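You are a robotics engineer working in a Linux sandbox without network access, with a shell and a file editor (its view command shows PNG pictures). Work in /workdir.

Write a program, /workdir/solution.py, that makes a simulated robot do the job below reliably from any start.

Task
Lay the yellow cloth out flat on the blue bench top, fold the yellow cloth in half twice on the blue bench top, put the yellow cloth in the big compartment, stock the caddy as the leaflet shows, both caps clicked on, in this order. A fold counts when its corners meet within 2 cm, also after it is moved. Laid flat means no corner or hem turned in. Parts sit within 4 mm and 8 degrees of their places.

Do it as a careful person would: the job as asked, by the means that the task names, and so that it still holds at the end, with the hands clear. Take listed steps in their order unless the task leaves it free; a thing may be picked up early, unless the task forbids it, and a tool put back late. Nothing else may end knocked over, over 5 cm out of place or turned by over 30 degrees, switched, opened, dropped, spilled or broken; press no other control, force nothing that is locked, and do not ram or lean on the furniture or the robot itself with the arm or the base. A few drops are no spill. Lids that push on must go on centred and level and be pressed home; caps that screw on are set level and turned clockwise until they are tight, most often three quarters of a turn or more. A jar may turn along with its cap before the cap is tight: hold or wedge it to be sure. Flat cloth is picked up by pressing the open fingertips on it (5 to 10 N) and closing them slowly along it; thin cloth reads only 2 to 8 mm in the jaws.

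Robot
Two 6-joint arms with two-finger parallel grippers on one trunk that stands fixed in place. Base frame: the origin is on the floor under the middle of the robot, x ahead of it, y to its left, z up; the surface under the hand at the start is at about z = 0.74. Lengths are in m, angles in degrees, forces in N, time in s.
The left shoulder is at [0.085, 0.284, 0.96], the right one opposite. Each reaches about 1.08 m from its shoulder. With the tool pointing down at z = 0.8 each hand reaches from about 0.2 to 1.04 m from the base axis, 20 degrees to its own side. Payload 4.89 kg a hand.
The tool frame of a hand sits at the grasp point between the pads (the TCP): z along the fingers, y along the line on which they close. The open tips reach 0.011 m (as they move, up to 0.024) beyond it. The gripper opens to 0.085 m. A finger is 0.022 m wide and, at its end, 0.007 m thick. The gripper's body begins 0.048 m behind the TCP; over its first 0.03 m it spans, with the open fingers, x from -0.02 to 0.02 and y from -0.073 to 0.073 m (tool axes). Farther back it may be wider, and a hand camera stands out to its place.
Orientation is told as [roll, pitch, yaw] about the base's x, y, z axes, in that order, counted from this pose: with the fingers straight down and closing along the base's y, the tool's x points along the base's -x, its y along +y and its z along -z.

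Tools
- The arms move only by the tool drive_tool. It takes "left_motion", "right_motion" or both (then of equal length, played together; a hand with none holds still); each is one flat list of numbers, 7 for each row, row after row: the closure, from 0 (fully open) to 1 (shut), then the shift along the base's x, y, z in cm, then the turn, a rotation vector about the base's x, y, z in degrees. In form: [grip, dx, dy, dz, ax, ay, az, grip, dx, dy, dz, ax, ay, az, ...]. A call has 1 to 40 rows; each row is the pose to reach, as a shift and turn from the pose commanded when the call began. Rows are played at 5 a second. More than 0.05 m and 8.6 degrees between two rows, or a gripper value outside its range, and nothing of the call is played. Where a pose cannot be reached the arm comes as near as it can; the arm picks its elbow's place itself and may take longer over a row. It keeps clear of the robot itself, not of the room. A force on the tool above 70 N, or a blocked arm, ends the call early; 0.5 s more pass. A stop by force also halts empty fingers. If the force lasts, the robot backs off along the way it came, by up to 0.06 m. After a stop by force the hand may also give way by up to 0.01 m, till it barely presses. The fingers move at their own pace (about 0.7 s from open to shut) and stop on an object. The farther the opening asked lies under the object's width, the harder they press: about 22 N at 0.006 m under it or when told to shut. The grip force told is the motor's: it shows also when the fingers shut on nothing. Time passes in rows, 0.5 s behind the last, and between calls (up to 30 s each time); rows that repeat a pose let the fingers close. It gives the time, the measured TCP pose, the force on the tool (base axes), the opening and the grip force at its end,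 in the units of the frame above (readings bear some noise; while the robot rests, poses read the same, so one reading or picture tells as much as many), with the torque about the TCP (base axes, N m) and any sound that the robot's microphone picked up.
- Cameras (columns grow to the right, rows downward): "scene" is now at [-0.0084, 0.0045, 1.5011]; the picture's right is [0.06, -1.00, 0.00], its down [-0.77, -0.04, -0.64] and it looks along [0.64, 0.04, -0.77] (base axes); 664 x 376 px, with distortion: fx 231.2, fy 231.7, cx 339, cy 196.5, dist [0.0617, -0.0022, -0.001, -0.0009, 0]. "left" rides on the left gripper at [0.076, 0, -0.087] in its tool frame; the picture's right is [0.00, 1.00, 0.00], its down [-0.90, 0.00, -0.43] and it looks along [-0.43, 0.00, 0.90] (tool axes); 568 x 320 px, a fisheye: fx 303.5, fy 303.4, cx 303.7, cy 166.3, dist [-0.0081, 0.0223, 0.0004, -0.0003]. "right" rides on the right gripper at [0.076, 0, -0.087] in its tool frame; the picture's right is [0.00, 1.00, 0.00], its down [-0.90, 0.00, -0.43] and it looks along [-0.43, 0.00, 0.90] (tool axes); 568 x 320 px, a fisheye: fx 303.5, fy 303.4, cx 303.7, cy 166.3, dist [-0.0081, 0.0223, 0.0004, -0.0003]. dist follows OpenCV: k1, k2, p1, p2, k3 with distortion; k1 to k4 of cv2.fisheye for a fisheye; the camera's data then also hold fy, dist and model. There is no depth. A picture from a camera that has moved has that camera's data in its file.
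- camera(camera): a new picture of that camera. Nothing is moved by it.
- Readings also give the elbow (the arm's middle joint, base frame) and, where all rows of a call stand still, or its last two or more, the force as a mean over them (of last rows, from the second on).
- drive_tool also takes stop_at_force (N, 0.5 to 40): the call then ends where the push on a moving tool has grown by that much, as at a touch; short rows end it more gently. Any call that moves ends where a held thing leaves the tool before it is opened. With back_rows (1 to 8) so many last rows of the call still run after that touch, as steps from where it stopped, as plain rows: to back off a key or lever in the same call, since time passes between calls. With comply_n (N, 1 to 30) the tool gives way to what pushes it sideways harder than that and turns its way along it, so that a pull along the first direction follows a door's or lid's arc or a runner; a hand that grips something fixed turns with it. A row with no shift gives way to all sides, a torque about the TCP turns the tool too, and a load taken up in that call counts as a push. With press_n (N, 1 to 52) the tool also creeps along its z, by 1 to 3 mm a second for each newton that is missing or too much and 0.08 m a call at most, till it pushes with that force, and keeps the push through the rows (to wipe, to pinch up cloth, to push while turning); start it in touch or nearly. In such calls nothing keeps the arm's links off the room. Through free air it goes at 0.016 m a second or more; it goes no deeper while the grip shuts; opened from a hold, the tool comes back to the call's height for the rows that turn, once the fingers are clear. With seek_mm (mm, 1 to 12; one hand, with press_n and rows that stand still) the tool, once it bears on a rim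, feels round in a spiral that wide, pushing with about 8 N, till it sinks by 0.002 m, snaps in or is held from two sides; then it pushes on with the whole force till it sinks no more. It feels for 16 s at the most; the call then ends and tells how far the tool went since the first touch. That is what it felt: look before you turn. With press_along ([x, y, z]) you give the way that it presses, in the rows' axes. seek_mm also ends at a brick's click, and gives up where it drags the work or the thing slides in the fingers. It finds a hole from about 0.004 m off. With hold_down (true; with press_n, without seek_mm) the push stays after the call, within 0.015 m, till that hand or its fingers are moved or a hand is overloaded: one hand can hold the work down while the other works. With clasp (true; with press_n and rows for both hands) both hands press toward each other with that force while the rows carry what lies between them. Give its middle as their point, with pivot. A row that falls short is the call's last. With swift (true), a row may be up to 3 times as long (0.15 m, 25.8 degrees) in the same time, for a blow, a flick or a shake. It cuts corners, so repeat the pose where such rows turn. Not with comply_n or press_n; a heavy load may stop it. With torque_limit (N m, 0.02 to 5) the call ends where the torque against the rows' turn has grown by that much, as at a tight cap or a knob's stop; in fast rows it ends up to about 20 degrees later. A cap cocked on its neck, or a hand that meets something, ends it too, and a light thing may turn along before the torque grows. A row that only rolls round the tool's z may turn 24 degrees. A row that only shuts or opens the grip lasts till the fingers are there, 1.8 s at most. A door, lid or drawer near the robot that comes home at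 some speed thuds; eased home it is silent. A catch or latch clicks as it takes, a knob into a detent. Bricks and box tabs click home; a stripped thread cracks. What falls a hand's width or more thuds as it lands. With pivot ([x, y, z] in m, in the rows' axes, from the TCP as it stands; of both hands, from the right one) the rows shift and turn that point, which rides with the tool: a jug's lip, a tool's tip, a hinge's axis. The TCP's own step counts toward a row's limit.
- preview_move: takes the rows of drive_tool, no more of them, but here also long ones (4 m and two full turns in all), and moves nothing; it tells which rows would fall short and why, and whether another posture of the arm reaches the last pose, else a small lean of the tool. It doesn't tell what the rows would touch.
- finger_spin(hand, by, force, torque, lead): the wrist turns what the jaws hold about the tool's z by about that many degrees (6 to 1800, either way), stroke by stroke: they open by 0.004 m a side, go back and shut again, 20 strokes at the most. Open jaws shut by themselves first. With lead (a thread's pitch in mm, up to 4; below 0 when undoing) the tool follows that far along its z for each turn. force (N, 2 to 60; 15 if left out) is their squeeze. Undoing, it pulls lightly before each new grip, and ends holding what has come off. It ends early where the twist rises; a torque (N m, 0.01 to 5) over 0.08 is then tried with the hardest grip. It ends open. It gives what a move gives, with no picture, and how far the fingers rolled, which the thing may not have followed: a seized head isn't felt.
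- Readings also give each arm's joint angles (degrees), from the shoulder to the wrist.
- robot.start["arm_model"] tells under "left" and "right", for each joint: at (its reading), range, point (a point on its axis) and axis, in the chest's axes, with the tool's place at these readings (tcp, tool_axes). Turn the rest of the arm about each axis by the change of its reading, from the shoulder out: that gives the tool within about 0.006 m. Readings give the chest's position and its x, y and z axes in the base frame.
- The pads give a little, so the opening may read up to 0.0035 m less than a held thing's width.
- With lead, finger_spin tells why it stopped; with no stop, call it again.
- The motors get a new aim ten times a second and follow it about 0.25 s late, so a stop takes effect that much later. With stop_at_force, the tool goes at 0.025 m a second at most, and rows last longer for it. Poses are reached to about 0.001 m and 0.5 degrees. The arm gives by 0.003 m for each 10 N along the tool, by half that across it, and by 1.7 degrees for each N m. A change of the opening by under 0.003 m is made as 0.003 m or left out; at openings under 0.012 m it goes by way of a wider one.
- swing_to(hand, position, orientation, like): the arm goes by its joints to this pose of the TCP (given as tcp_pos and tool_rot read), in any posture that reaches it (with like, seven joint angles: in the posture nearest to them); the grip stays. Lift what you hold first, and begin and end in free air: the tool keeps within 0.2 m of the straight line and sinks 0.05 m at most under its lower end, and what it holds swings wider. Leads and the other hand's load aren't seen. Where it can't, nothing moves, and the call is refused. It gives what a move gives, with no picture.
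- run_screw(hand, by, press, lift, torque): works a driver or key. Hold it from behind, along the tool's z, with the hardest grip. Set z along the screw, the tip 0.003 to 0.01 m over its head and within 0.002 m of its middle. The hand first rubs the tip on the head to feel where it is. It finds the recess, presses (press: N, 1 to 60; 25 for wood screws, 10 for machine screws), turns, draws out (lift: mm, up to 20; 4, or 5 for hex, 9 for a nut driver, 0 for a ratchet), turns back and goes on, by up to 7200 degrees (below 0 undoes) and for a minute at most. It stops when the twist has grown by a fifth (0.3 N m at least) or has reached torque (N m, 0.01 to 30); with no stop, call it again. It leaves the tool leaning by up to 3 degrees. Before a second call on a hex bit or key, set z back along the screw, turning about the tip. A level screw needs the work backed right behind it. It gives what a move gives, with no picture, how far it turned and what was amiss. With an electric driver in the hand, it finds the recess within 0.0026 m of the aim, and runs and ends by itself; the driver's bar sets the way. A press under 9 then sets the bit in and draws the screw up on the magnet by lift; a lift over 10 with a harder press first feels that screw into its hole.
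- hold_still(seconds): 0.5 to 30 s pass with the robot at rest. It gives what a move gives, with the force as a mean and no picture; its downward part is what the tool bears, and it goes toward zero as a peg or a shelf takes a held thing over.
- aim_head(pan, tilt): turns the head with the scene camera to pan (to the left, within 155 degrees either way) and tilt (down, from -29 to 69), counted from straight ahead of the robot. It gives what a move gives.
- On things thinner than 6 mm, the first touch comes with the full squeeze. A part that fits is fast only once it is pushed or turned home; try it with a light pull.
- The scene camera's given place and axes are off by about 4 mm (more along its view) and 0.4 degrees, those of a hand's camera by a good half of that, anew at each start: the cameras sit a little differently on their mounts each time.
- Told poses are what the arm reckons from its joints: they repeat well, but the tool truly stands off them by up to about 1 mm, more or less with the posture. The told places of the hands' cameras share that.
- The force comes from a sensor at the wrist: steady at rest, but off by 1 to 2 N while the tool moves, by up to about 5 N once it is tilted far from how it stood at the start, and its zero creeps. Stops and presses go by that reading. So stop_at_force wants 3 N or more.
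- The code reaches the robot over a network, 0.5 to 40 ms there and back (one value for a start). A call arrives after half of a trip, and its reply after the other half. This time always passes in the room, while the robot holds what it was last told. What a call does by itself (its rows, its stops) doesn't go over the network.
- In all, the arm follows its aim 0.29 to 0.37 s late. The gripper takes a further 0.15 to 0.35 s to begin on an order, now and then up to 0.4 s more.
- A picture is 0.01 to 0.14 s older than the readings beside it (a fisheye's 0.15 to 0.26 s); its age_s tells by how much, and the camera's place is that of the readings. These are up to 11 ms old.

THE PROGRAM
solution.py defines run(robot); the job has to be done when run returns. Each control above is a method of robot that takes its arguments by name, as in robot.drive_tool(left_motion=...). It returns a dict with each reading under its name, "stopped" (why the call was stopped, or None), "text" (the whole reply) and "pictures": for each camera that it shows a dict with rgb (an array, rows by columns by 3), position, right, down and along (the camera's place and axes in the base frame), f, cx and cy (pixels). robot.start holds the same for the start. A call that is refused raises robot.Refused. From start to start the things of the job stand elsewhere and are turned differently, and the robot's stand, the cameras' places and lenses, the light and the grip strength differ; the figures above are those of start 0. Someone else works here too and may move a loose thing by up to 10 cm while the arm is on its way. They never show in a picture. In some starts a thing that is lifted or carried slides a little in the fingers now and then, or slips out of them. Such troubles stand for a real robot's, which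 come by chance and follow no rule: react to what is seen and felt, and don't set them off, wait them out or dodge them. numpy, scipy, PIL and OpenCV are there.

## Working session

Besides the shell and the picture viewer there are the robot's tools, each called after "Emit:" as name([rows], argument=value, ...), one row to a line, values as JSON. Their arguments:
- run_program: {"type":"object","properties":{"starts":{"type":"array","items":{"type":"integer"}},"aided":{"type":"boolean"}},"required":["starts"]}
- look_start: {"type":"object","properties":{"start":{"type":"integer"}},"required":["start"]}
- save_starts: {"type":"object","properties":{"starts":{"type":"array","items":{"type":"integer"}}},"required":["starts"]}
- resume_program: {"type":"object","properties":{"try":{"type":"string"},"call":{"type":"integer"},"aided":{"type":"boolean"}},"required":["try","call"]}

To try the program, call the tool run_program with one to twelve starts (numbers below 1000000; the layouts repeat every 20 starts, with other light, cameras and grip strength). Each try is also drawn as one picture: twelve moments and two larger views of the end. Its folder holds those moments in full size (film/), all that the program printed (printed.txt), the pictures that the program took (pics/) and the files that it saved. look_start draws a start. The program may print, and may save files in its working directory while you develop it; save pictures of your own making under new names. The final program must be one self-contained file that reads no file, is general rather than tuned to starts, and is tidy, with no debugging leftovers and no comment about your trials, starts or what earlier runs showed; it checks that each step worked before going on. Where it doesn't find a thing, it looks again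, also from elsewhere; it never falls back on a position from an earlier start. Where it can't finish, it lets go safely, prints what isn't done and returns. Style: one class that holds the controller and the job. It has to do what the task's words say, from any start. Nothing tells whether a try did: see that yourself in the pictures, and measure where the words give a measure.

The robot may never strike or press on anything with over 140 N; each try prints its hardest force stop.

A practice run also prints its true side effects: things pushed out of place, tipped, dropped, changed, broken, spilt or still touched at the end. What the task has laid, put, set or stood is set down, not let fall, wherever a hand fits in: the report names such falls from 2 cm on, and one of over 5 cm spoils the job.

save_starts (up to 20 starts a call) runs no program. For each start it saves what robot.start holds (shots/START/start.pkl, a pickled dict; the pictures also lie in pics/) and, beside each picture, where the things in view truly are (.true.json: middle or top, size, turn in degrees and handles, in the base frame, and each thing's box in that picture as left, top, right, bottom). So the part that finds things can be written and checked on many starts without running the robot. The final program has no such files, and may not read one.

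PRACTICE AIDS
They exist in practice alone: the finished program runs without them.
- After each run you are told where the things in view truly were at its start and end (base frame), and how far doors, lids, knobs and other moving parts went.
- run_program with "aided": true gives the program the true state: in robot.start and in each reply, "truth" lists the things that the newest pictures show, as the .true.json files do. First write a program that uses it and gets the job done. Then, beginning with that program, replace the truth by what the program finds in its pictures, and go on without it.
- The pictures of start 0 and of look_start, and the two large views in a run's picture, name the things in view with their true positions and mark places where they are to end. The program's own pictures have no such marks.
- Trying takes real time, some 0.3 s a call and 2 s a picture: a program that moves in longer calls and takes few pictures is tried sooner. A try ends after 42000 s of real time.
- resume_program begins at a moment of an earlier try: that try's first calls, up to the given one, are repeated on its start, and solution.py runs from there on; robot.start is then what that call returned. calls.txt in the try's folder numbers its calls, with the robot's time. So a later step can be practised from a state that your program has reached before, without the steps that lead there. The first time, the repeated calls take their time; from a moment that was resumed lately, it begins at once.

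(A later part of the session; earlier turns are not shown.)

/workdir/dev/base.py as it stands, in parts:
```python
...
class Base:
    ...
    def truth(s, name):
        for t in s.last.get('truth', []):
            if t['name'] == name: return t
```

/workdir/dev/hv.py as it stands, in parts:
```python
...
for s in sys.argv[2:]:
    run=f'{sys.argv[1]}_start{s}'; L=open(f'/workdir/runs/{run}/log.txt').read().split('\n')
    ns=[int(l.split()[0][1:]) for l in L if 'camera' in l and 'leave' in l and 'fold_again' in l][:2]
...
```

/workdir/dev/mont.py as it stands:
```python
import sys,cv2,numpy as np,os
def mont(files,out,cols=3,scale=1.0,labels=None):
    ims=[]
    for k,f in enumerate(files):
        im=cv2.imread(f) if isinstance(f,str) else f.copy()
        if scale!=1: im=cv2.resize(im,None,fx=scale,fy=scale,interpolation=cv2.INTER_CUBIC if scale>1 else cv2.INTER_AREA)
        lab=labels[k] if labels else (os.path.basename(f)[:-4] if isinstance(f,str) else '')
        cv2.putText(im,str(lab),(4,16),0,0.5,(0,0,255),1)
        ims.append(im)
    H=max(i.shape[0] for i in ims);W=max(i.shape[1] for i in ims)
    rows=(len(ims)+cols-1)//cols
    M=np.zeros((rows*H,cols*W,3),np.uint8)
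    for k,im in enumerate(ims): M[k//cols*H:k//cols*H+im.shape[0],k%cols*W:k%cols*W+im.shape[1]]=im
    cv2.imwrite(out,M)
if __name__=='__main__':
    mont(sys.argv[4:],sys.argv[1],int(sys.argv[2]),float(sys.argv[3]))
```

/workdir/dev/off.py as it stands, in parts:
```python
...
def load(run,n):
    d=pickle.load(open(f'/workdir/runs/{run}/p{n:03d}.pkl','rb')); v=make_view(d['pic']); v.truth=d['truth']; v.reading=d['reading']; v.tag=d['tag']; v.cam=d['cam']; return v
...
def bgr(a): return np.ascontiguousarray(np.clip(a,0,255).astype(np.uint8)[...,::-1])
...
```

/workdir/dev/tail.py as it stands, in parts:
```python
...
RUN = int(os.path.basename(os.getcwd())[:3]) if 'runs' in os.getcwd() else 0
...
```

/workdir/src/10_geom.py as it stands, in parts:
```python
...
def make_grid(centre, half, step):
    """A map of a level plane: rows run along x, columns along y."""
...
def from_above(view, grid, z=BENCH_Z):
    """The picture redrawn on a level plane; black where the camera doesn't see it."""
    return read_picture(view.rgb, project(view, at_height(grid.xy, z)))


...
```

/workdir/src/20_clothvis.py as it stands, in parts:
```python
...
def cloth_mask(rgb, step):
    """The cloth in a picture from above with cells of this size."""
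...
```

```bash
cd /workdir && for s in 160 161 167 178 171; do echo == $s; awk '/plan_scoop ->/ {f=1} f' runs/064_start$s/log.txt | grep -v "^#.* camera\|view_cloth\|park<" | head -19 | cut -c1-215 | sed 's/ T\[[^]]*\]//g; s/right_still.*//'; done; grep -h "plan_scoop ->" runs/064_*/log.txt | cut -c1-50; grep -H wall runs/064_*/log.txt | cut -c10-
```

```text
== 160
  > plan_scoop -> RES [-21 0] lean 38 [411 -344 10][410 -337 9][404 -337 1][405 -334 3]
#196 t437.5 take_by_fold<stow R[0.4878 -0.2735 0.7713][0 -22 101] F[0.2 -0.2 0.8] g40.0/0 
#197 t440.4 take_by_fold<stow R[0.4675 -0.2733 0.7669][-0 -22 101] F[2.7 -1.0 5.1] g40.4/0  
#198 t446.1 take_by_fold<stow L[0.4252 -0.1696 0.8013][-38 0 11] F[-1.8 -2.0 2.9] g45.2/0  
   .. drift_seen [1.2 -6.3] 0.0s
#200 t454.8 take_by_fold<stow L[0.3776 -0.2158 0.7796][-38 0 4] F[-2.0 -2.2 2.6] g45.2/0  
#201 t457.6 take_by_fold<stow L[0.4298 -0.2032 0.7784][-38 0 11] F[-2.1 -1.8 2.3] g45.2/0  
#202 t459.5 take_by_fold<stow L[0.4261 -0.1872 0.7730][-39 0 11] F[-0.6 -5.0 2.8] g4.4/38  
#203 t461.4 take_by_fold<stow R[0.4661 -0.2737 0.8151][0 -22 101] F[0.5 -0.3 0.0] g40.0/0 
  > take_by_fold -> RES 4.4 [388 -339 8][389 -331 9][381 -332 1][382 -328 3]
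RES lift 4.4 85.3  [388 -339 8][389 -331 9][381 -332 1][382 -328 3]  tips [429 -201 13][420 -600 286]
#205 t474.9 stow<work_on L[0.6907 -0.0928 0.7842][-0 -0 -47] F[-0.6 -0.7 0.4] g4.0/38 
#206 t483.6 stow<work_on L[0.6453 0.2808 0.8059][-0 0 -1] F[-0.2 -0.8 0.4] g4.0/39 
#207 t485.6 stow<work_on L[0.6475 0.3507 0.7831][-0 0 -1] F[0.0 -1.4 3.9] g4.0/38 
RES held 4.0 85.3  [581 231 19][585 290 26][577 235 9][578 237 11]  max 60  tips [647 350 18][420 -600 286]
#208 t487.1 open_and_leave<leave L[0.6472 0.3505 0.7825][-0 -0 -1] F[0.2 -0.5 0.5] g24.0/0 
#209 t488.7 open_and_leave<leave L[0.6465 0.3505 0.8422][-0 -0 -1] F[0.1 -0.3 -0.3] g24.0/0 
  > stow -> None
  > survey_cloth -> 0.28 [154 157 152 158] wavy 1.6 blunt 3.7 | [60 11 10 58 56 3] z[19 26 9 11] open 0.27
== 161
  > plan_scoop -> RES [-14 75] lean 38 [302 -486 11][301 -486 1][304 -490 7][300 -487 10]
#352 t721.8 take_by_fold<stow R[0.3825 -0.4221 0.7720][0 -22 101] F[-1.2 -0.4 -0.3] g39.9/0 
#353 t727.7 take_by_fold<stow R[0.3693 -0.3476 0.7677][0 -22 101] F[-0.3 -2.7 5.6] g40.3/0  
#354 t734.0 take_by_fold<stow L[0.3266 -0.2440 0.8001][-38 0 12] F[-3.0 -1.8 0.2] g44.9/0  
   .. drift_seen [2.2 -10.8] 0.0s
#356 t742.7 take_by_fold<stow L[0.2727 -0.2966 0.7783][-38 0 3] F[-3.3 -1.3 -0.4] g44.9/0  
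#357 t746.0 take_by_fold<stow L[0.3323 -0.2815 0.7769][-38 0 11] F[-2.8 -1.5 -0.4] g44.9/0  
#358 t748.6 take_by_fold<stow L[0.3285 -0.2657 0.7718][-38 0 11] F[-2.7 -2.1 1.6] g4.0/33  
#359 t750.4 take_by_fold<stow R[0.3682 -0.3466 0.8157][0 -22 101] F[-0.8 -0.3 -1.2] g39.9/0 
  > take_by_fold -> RES 4.0 [274 -381 12][280 -385 1][281 -398 5][276 -392 9]
RES lift 4.0 85.1  [274 -381 12][280 -385 1][281 -398 5][276 -392 9]  tips [332 -280 13][420 -600 286]
#361 t764.0 stow<work_on L[0.5910 -0.2324 0.7829][-0 0 -56] F[-1.0 -0.5 0.1] g3.6/32 
#362 t772.7 stow<work_on L[0.5559 0.1235 0.8121][0 0 -3] F[-1.1 -0.6 -0.3] g3.6/33 
#363 t775.4 stow<work_on L[0.5622 0.2244 0.7829][-0 0 -3] F[-1.2 -2.1 5.5] g3.6/33 
RES held 3.6 85.1  [473 152 20][478 150 10][473 135 13][470 141 18]  max 18  tips [562 224 18][420 -600 286]
#364 t777.1 open_and_leave<leave L[0.5621 0.2246 0.7827][-0 0 -3] F[-0.9 -1.0 0.6] g23.8/0 
#365 t778.8 open_and_leave<leave L[0.5614 0.2248 0.8402][-0 0 -3] F[-0.6 -0.2 0.3] g23.8/0 
  > stow -> None
  > survey_cloth -> 0.28 [162 160 146 153] wavy 5.9 blunt 7.7 | [12 18 12 16 15 8] z[21 10 14 19] open 0.26
== 167
  > plan_scoop -> RES [-12 0] lean 38 [404 -495 11][401 -493 1][404 -496 2][401 -495 7]
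#175 t389.5 take_by_fold<stow R[0.4822 -0.4267 0.7716][-0 -22 102] F[-0.2 -0.1 1.0] g40.5/0 
#176 t391.9 take_by_fold<stow R[0.4706 -0.4271 0.7678][-0 -22 102] F[0.8 -0.7 6.2] g40.8/1  
#177 t398.1 take_by_fold<stow L[0.4266 -0.3244 0.8008][-38 0 12] F[0.7 1.5 0.5] g45.2/0  
   .. drift_seen [1.9 -8.8] 0.0s
#179 t406.8 take_by_fold<stow L[0.3722 -0.3757 0.7785][-38 0 3] F[0.6 0.9 0.3] g45.2/0  
#180 t410.1 take_by_fold<stow L[0.4318 -0.3605 0.7773][-38 0 12] F[0.5 1.2 0.4] g45.2/0  
#181 t412.5 take_by_fold<stow L[0.4291 -0.3445 0.7715][-39 0 12] F[1.5 -3.9 0.8] g7.1/7  
#182 t414.3 take_by_fold<stow R[0.4698 -0.4271 0.8158][-0 -22 102] F[0.1 -1.2 0.7] g40.5/0 
  > take_by_fold -> RES 6.8 [380 -475 7][383 -474 1][384 -480 2][381 -478 5]
RES lift 6.8 84.8  [380 -475 7][383 -474 1][384 -480 2][381 -478 5]  tips [432 -358 13][420 -600 286]
#184 t427.8 stow<work_on L[0.7094 -0.2297 0.7833][-0 -5 -47] F[-0.2 -0.5 0.5] g6.0/4 
#185 t436.4 stow<work_on L[0.6400 0.1333 0.8116][-0 0 5] F[0.7 -0.8 0.6] g4.1/32 
#186 t438.9 stow<work_on L[0.6333 0.2231 0.7842][-1 0 5] F[0.7 -2.4 8.0] g4.1/32 
RES held 4.1 84.8  [570 112 15][575 118 9][572 111 10][569 112 14]  max 10  tips [633 223 18][420 -600 286]
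#187 t441.0 open_and_leave<leave L[0.6332 0.2231 0.7853][-1 0 5] F[-0.1 -0.3 0.4] g24.0/0 
#188 t442.7 open_and_leave<leave L[0.6327 0.2233 0.8418][-1 0 5] F[0.3 -0.8 0.4] g24.0/0 
  > stow -> None
  > survey_cloth -> 0.28 [159 159 147 160] wavy 2.4 blunt 5.0 | [9 7 4 6 9 5] z[16 9 10 14] open 0.26
== 178
  > plan_scoop -> RES [-15 0] lean 38 [431 -408 5][419 -406 1][406 -404 3][402 -396 5]
#138 t320.2 take_by_fold<stow R[0.4865 -0.3333 0.7717][-0 -22 107] F[-1.3 0.6 1.1] g40.4/0 
#139 t322.8 take_by_fold<stow R[0.4718 -0.3343 0.7678][-0 -22 107] F[0.7 1.7 5.6] g40.8/0  
#140 t329.0 take_by_fold<stow L[0.4206 -0.2349 0.8012][-38 0 17] F[-3.8 1.0 0.5] g45.2/0  
   .. drift_seen [0.7 -2.3] 0.0s
#142 t337.7 take_by_fold<stow L[0.3815 -0.2790 0.7790][-38 0 6] F[-3.7 1.1 0.2] g45.2/0  
#143 t340.3 take_by_fold<stow L[0.4254 -0.2632 0.7783][-38 0 17] F[-4.0 0.8 0.9] g45.2/0  
#144 t342.1 take_by_fold<stow L[0.4208 -0.2483 0.7715][-39 0 17] F[-3.0 -1.4 0.7] g2.9/41  
#145 t343.9 take_by_fold<stow R[0.4709 -0.3337 0.8160][-0 -22 107] F[-1.9 1.3 0.0] g40.4/0 
  > take_by_fold -> RES 2.9 [417 -408 5][404 -406 1][391 -404 3][385 -391 5]
RES lift 2.9 84.8  [417 -408 5][404 -406 1][391 -404 3][385 -391 5]  tips [425 -262 13][420 -600 286]
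#147 t357.3 stow<work_on L[0.6909 -0.1104 0.7837][-1 0 -41] F[-0.3 -0.3 -0.7] g2.9/41 
#148 t365.9 stow<work_on L[0.6496 0.2638 0.8059][-0 0 0] F[0.1 -0.9 -1.2] g2.9/41 
#149 t367.9 stow<work_on L[0.6489 0.3338 0.7825][-0 0 0] F[0.8 -1.3 0.6] g2.9/41 
RES held 2.9 84.8  [591 201 11][581 205 9][571 209 12][570 228 13]  max 34  tips [649 334 18][420 -600 286]
#150 t369.1 open_and_leave<leave L[0.6489 0.3339 0.7822][-0 0 0] F[0.6 -0.4 -0.7] g23.7/0 
#151 t370.8 open_and_leave<leave L[0.6491 0.3336 0.8422][-0 0 0] F[-0.3 -0.6 -1.0] g23.7/0 
  > stow -> None
  > survey_cloth -> 0.29 [165 151 151 166] wavy 3.0 blunt 9.3 | [11 22 33 11 25 18] z[11 9 12 13] open 0.27
== 171
  > plan_scoop -> RES [-30 0] lean 38 [358 -453 11][377 -435 11][363 -451 21][352 -448 4]
#236 t527.3 take_by_fold<stow R[0.4395 -0.3963 0.7712][0 -22 95] F[2.0 0.5 -0.7] g40.5/0 
#237 t530.6 take_by_fold<stow R[0.4113 -0.3962 0.7671][-0 -22 95] F[3.7 0.2 5.1] g40.7/1  
#238 t536.9 take_by_fold<stow L[0.3806 -0.2899 0.8014][-38 0 5] F[0.3 1.7 -2.4] g45.3/0  
   .. drift_seen [0.7 -8.4] 0.0s
#240 t546.2 take_by_fold<stow L[0.3224 -0.3326 0.7789][-38 0 2] F[0.1 1.8 -3.3] g45.3/0  
#241 t549.5 take_by_fold<stow L[0.3822 -0.3246 0.7783][-38 0 5] F[-0.6 1.4 -2.3] g45.3/0  
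#242 t551.4 take_by_fold<stow L[0.3808 -0.3084 0.7728][-38 0 5] F[-0.4 0.9 -1.6] g3.9/32  
#243 t553.3 take_by_fold<stow R[0.4093 -0.3962 0.8147][0 -22 95] F[2.1 0.2 -1.7] g40.5/0 
  > take_by_fold -> RES 3.9 [319 -425 10][343 -416 9][317 -412 20][318 -414 4]
RES lift 3.9 85.1  [319 -425 10][343 -416 9][317 -412 20][318 -414 4]  tips [382 -323 13][420 -600 286]
#245 t566.8 stow<work_on L[0.6153 -0.1624 0.7845][-0 0 -38] F[-1.2 0.0 -0.4] g3.9/31 
#246 t575.5 stow<work_on L[0.6046 0.2202 0.7994][0 -0 -4] F[-1.1 0.5 -0.6] g3.9/32 
#247 t577.2 stow<work_on L[0.6081 0.2701 0.7832][0 -0 -4] F[-0.8 -0.1 0.7] g3.9/32 
RES held 3.9 85.1  [510 208 19][533 205 17][513 214 28][515 216 11]  max 25  tips [608 271 18][420 -600 286]
#248 t578.7 open_and_leave<leave L[0.6084 0.2704 0.7823][0 -0 -4] F[-1.0 0.2 -1.0] g23.9/0 
#249 t580.4 open_and_leave<leave L[0.6080 0.2701 0.8420][0 -0 -4] F[-1.3 0.4 -0.9] g23.9/0 
  > stow -> None
  > survey_cloth -> 0.27 [154 153 151 160] wavy 2.6 blunt 10.0 | [24 13 12 25 23 18] z[19 17 30 12] open 0.25
  > plan_scoop -> RES [-21 0] lean 38 [411 -344 10
  > plan_scoop -> RES [-14 75] lean 38 [302 -486 1
  > plan_scoop -> RES [-24 0] lean 38 [457 -346 1]
  > plan_scoop -> RES [-18 0] lean 38 [359 -395 1]
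  > plan_scoop -> RES [-12 0] lean 38 [404 -495 11
  > plan_scoop -> RES None[570 115 16][574 118 9][
  > plan_scoop -> RES [-36 0] lean 38 [396 -492 1]
  > plan_scoop -> RES [-20 0] lean 38 [305 -396 3]
  > plan_scoop -> RES [-30 0] lean 38 [358 -453 11
  > plan_scoop -> RES None[509 208 19][533 204 17]
  > plan_scoop -> RES None[509 208 19][533 204 17]
  > plan_scoop -> RES None[509 208 19][533 204 17]
  > plan_scoop -> RES [-15 0] lean 38 [431 -408 5]
  > plan_scoop -> RES [-21 0] lean 38 [362 -344 5]
start160/log.txt:wall 5123
start161/log.txt:wall 6190
start163/log.txt:wall 5274
start165/log.txt:wall 6527
start166/log.txt:wall 5192
start167/log.txt:wall 5058
start168/log.txt:wall 4596
start169/log.txt:wall 5243
start170/log.txt:wall 4564
start171/log.txt:wall 5335
start178/log.txt:wall 4011
start179/log.txt:wall 3942
```

```bash
cd /workdir && cat dev/sv.py; cat dev/cv.py; python3 dev/sm3.py 064 163 161 165 171 178 169 | cut -c1-200
```

```text
# sv.py RUNPREFIX [maxcols] [starts...] : montage of survey pictures, one row a start
exec(open('/workdir/dev/off.py').read())
pre=sys.argv[1]; M=int(sys.argv[2]) if len(sys.argv)>2 else 8; rows=[]; S=int(os.environ.get('S',190))
for d in sorted(glob.glob(f'/workdir/runs/{pre}_*')):
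    run=os.path.basename(d)
    if len(sys.argv)>3 and run.split('start')[1] not in sys.argv[3:]: continue
    L=open(d+'/log.txt').read().split('\n'); row=[]; last=None
    for l in L:
        if 'camera right' in l and 'view_cloth' in l: last=int(l.split()[0][1:])
        if '> survey_cloth' in l and last:
            v=load(run,last); m=cloth_mask(from_above(v,make_grid(v.origin,0.45,0.004)),0.004); P=make_grid(v.origin,0.45,0.004).xy[m]
            cen=(P.min(0)+P.max(0))/2 if len(P) else v.origin; half=0.21
            g=make_grid(cen,half,2*half/S); im=bgr(from_above(v,g)[::-1,::-1]); px=lambda p:tuple(int(x) for x in (np.array(g.shape)-1-(np.array(p[:2])-g.corner)/g.step)[::-1])
            t=v.truth.get('yellow cloth')
            for k,p in enumerate(t['own_corners'] if t else []): cv2.putText(im,str(k),px(p),0,0.4,(0,0,255),1); cv2.circle(im,px(p),2,(0,0,255),-1)
            cv2.putText(im,run[9:]+f' #{last}',(2,12),0,0.45,(255,255,255),1); row.append(im); last=None
    if row: row=row[:M]; rows.append(np.hstack(row+[row[0]*0]*(M-len(row))))
cv2.imwrite('/workdir/tmp/a.png',np.vstack(rows))
# cv.py RUN... : corner close-ups of nearly flat surveys
exec(open('/workdir/dev/off.py').read())
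rows=[]; lo=float(os.environ.get('LO',.93))
for d in sorted(sum([glob.glob(f'/workdir/runs/{a}*') for a in sys.argv[1:]],[])):
    run=os.path.basename(d); last=None
    for l in open(d+'/log.txt'):
        if 'camera right' in l and 'view_cloth' in l: last=int(l.split()[0][1:])
        if '> survey_cloth' in l and last:
            v=load(run,last); t=v.truth['yellow cloth']; n=last; last=None
            if t['lies_open']<lo: continue
            C=np.array(t['own_corners']); ims=[]; w=l.split('->')[1].split('|')[0].replace('wavy','w').replace('blunt','b')
            for c in C:
                g=make_grid(c[:2]+.012*unit(C[:,:2].mean(0)-c[:2]),.035,.07/84); im=bgr(from_above(v,g,.743)[::-1,::-1]); q=tuple(int(x) for x in (np.array(g.shape)-1-(c[:2]-g.corner)/g.step)[::-1]); cv2.circle(im,q,1,(0,0,255),-1); cv2.putText(im,'%.0f'%(1000*(c[2]-.74)),(32,46),0,.4,(0,0,200),1); ims.append(im)
            im=np.vstack([np.zeros((14,340,3),np.uint8),np.hstack(ims+[np.zeros((84,4,3),np.uint8)])]); cv2.putText(im,f'{run[9:]}#{n}{w[5:]}',(0,10),0,.36,(255,255,255),1); rows.append(im)
n=4; rows+=[rows[0]*0]*(-len(rows)%n)
cv2.imwrite('/workdir/tmp/a.png',np.vstack([np.hstack(rows[i:i+n]) for i in range(0,len(rows),n)]))
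== 161 .20 None SHAKE .39 c0c2N .41 c0c1F .71 c2c1HN #108 m275 b3 z[4 1 1 1] c3c0HF NOPINCH #127 m281 b8 z[4 1 1 1] c3c0HF NOPINCH #146 m277 b8 z[4 1 1 1] c2c1HN #166 m274 b4 z[3 1 1 1] c2c1HN #186 m2
   .28
== 163 .18 c2c0N .25 c2c0N .46 c2c1F .92 c3c0HN #113 m277 b6 z[1 9 3 1] c2c1HF #134 m292 b11 z[1 8 3 3] c3c0HN #154 m289 b10 z[1 18 3 1] c2c1HF #175 m290 b9 z[1 9 3 5] c3c0HN #195 m290 b10 z[1 14 3 1]
== 165 .24 c2c1N .24 c2c3F .23 c2c0N .27 SHAKE .33 c3c2N .72 c1c2F .82 c1c0HN #166 m287 b3 z[4 1 5 8] c2c1HN #187 m275 b7 z[6 1 1 8] c3c0HF #208 m292 b5 z[4 2 4 2] FLAT
  
== 169 .26 c2c0N .42 c3c0F .71 c2c1N .86 c3c2HN #110 m287 b5 z[10 1 7 3] c0c1HF #131 m290 b5 z[7 1 8 4] FLAT
   .27 c1c2F .17 c2c1N .20 c1c0F .18 SHAKE .37
== 171 .28 c0c3N .30 c2c3F .77 c1c0HN #93 m291 b16 z[1 1 4 4] c2c3HF #114 m274 b9 z[1 1 1 15] c1c0HN #134 m287 b12 z[6 1 6 15] c2c3HF #155 m276 b9 z[6 1 1 11] c0c3HN #175 m294 b16 z[13 1 7 9] c2c3HF #
   .27
== 178 .18 c2c3F .58 c1c0N .64 c2c1HN #93 m290 b6 z[1 1 1 1] FLAT
  
```

```bash
cd /workdir && cat > dev/sw.py <<'E'
# sw.py RUN start:n ... : the survey pictures with these call numbers, from above
exec(open('/workdir/dev/off.py').read())
ims=[]; S=int(os.environ.get('S',300)); NC=int(os.environ.get('NC',5))
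for a in sys.argv[2:]:
    s,ns=a.split(':')
    for n in ns.split(','):
        run=f'{sys.argv[1]}_start{s}'; v=load(run,int(n)); G=make_grid(v.origin,0.45,0.004); P=G.xy[cloth_mask(from_above(v,G),0.004)]
        cen=(P.min(0)+P.max(0))/2; half=np.ptp(P,axis=0).max()/2+.025
        g=make_grid(cen,half,2*half/S); im=bgr(from_above(v,g)[::-1,::-1]); px=lambda p:tuple(int(x) for x in (np.array(g.shape)-1-(np.array(p[:2])-g.corner)/g.step)[::-1])
        t=v.truth.get('yellow cloth')
        for k,p in enumerate(t['own_corners'] if t else []): cv2.putText(im,str(k),px(p),0,0.4,(0,0,255),1); cv2.circle(im,px(p),2,(0,0,255),-1)
        cv2.putText(im,f'{s} #{n}',(2,12),0,0.45,(255,255,255),1); ims.append(im)
ims+=[ims[0]*0]*(-len(ims)%NC)
cv2.imwrite('/workdir/tmp/a.png',np.vstack([np.hstack(ims[i:i+NC]) for i in range(0,len(ims),NC)]))
E
python3 dev/sw.py 064 160:193,213 161:342,369 167:192 169:131,148,168 171:196,213,233 178:93,115,135,155
```

```text
(no output)
```

View /workdir/tmp/a.png

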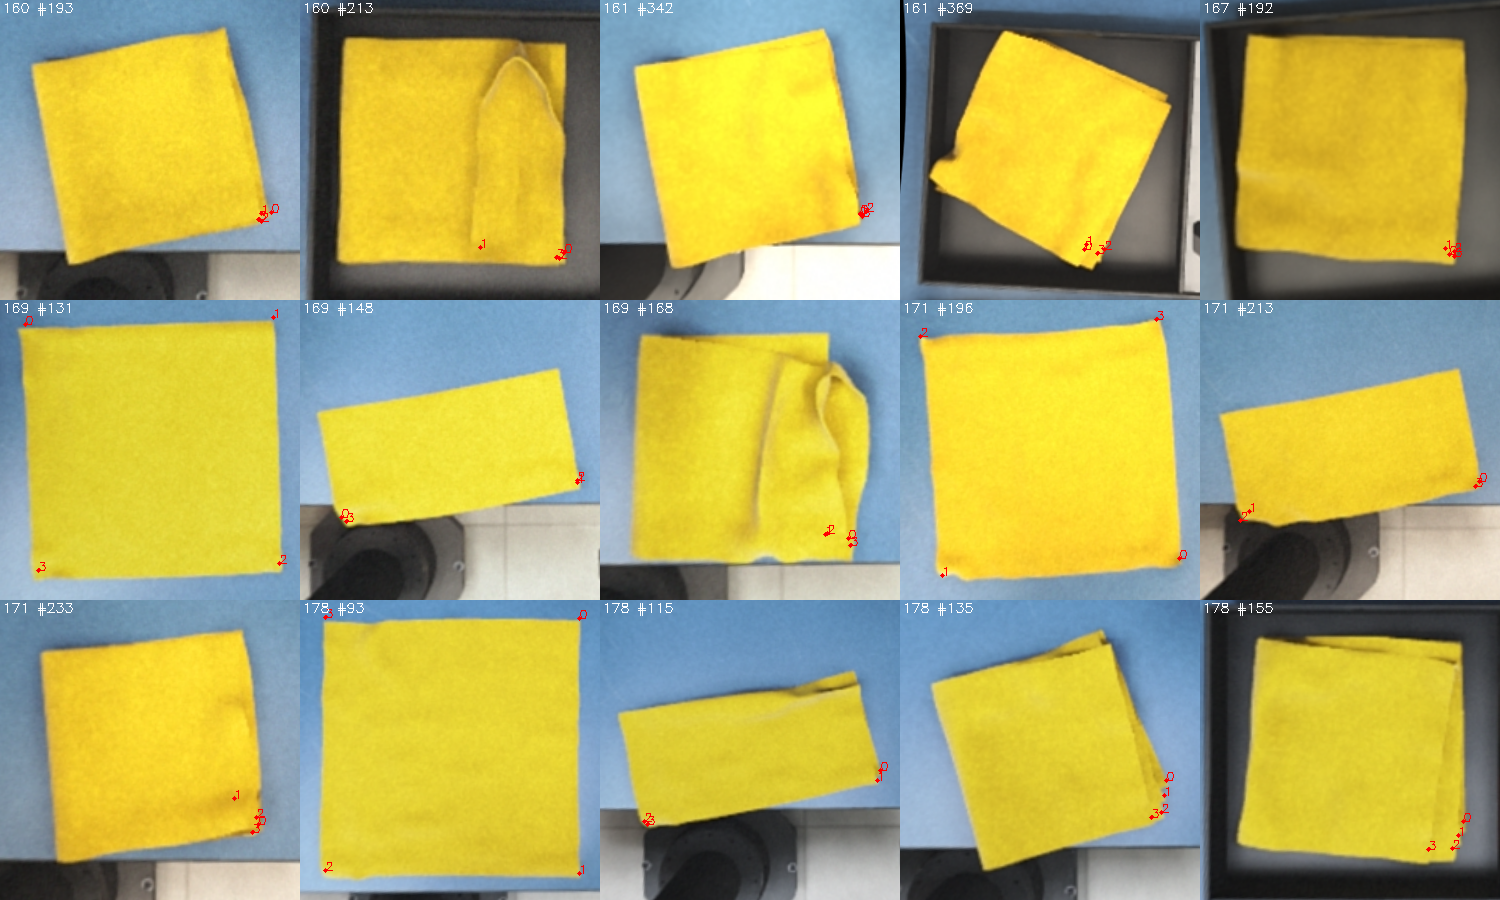

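```bash
cd /workdir && python3 dev/cv.py 064_start161 064_start163 064_start165 064_start171 064_start169 064_start170 064_start168 064_start179; grep -B12 -A6 "RES held 1.9" runs/064_start169/log.txt | cut -c1-260 | sed 's/ T\[[^]]*\]//g'
```

```text
#157 t364.2 pinch<fold_again L[0.4802 -0.2052 0.7662][5 0 -170] F[-0.2 1.7 7.5] g4.6/4 
#158 t366.1 pinch<fold_again L[0.4817 -0.2188 0.7882][-0 0 -170] F[0.4 -0.5 0.1] g1.9/26 
  > pinch -> True 1.9 2.7
RES lift 1.9 2.7  [365 -248 44][402 -493 1][404 -493 10][364 -250 42]  tips [482 -219 24][370 -249 12]
#159 t371.9 fold_again<work_on L[0.5196 -0.4222 0.7988][17 1 -170] F[1.1 -0.3 -0.5] g1.9/25 R[0.4058 -0.4580 0.8025][31 0 10] F[1.9 -1.5 0.5] g2.7/26 
#160 camera left fold_again<work_on
#161 camera right fold_again<work_on
   .. drift_seen [0.0 0.0] 0.0s
   .. drift_seen [-1.1 6.3] 0.0s
   .. drift_seen [-0.7 3.9] 0.0s
RES lift 1.9 2.7  [405 -463 71][402 -493 1][404 -493 10][404 -462 67]  tips [522 -429 36][404 -446 42]
#162 t373.8 fold_again<work_on L[0.5212 -0.4397 0.7739][21 6 -169] F[0.3 0.1 6.0] g1.9/26 R[0.4095 -0.4797 0.7749][38 0 10] F[2.3 -1.4 1.2] g2.7/26 
RES held 1.9 2.7  [409 -485 43][400 -493 1][403 -492 9][407 -484 39]  max 44  tips [525 -447 9][408 -465 16]
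#163 t376.0 open_and_leave<leave L[0.5209 -0.4398 0.7744][21 6 -169] F[0.4 -1.0 -0.3] g23.9/0 R[0.4095 -0.4797 0.7749][38 0 10] F[2.2 -1.4 0.9] g23.6/0 
#164 t378.1 open_and_leave<leave L[0.5262 -0.4711 0.8292][28 9 -168] F[0.4 -1.9 -0.7] g23.9/0 R[0.4158 -0.5142 0.8353][38 0 10] F[2.4 -1.6 0.6] g23.6/0 
  > fold_again -> None
#165 t384.3 view_cloth<survey_cloth L[0.4498 0.0374 1.0503][0 -0 -0] F[-0.1 -0.6 0.4] g85.1/0 R[0.4047 -0.5130 0.9585][-0 26 -90] F[1.8 -1.3 0.5] g85.1/0 
#166 camera right view_cloth<survey_cloth
#167 t386.2 view_cloth<survey_cloth R[0.5164 -0.5425 0.9589][-0 26 -90] F[1.5 -0.6 0.6] g85.1/0 
```

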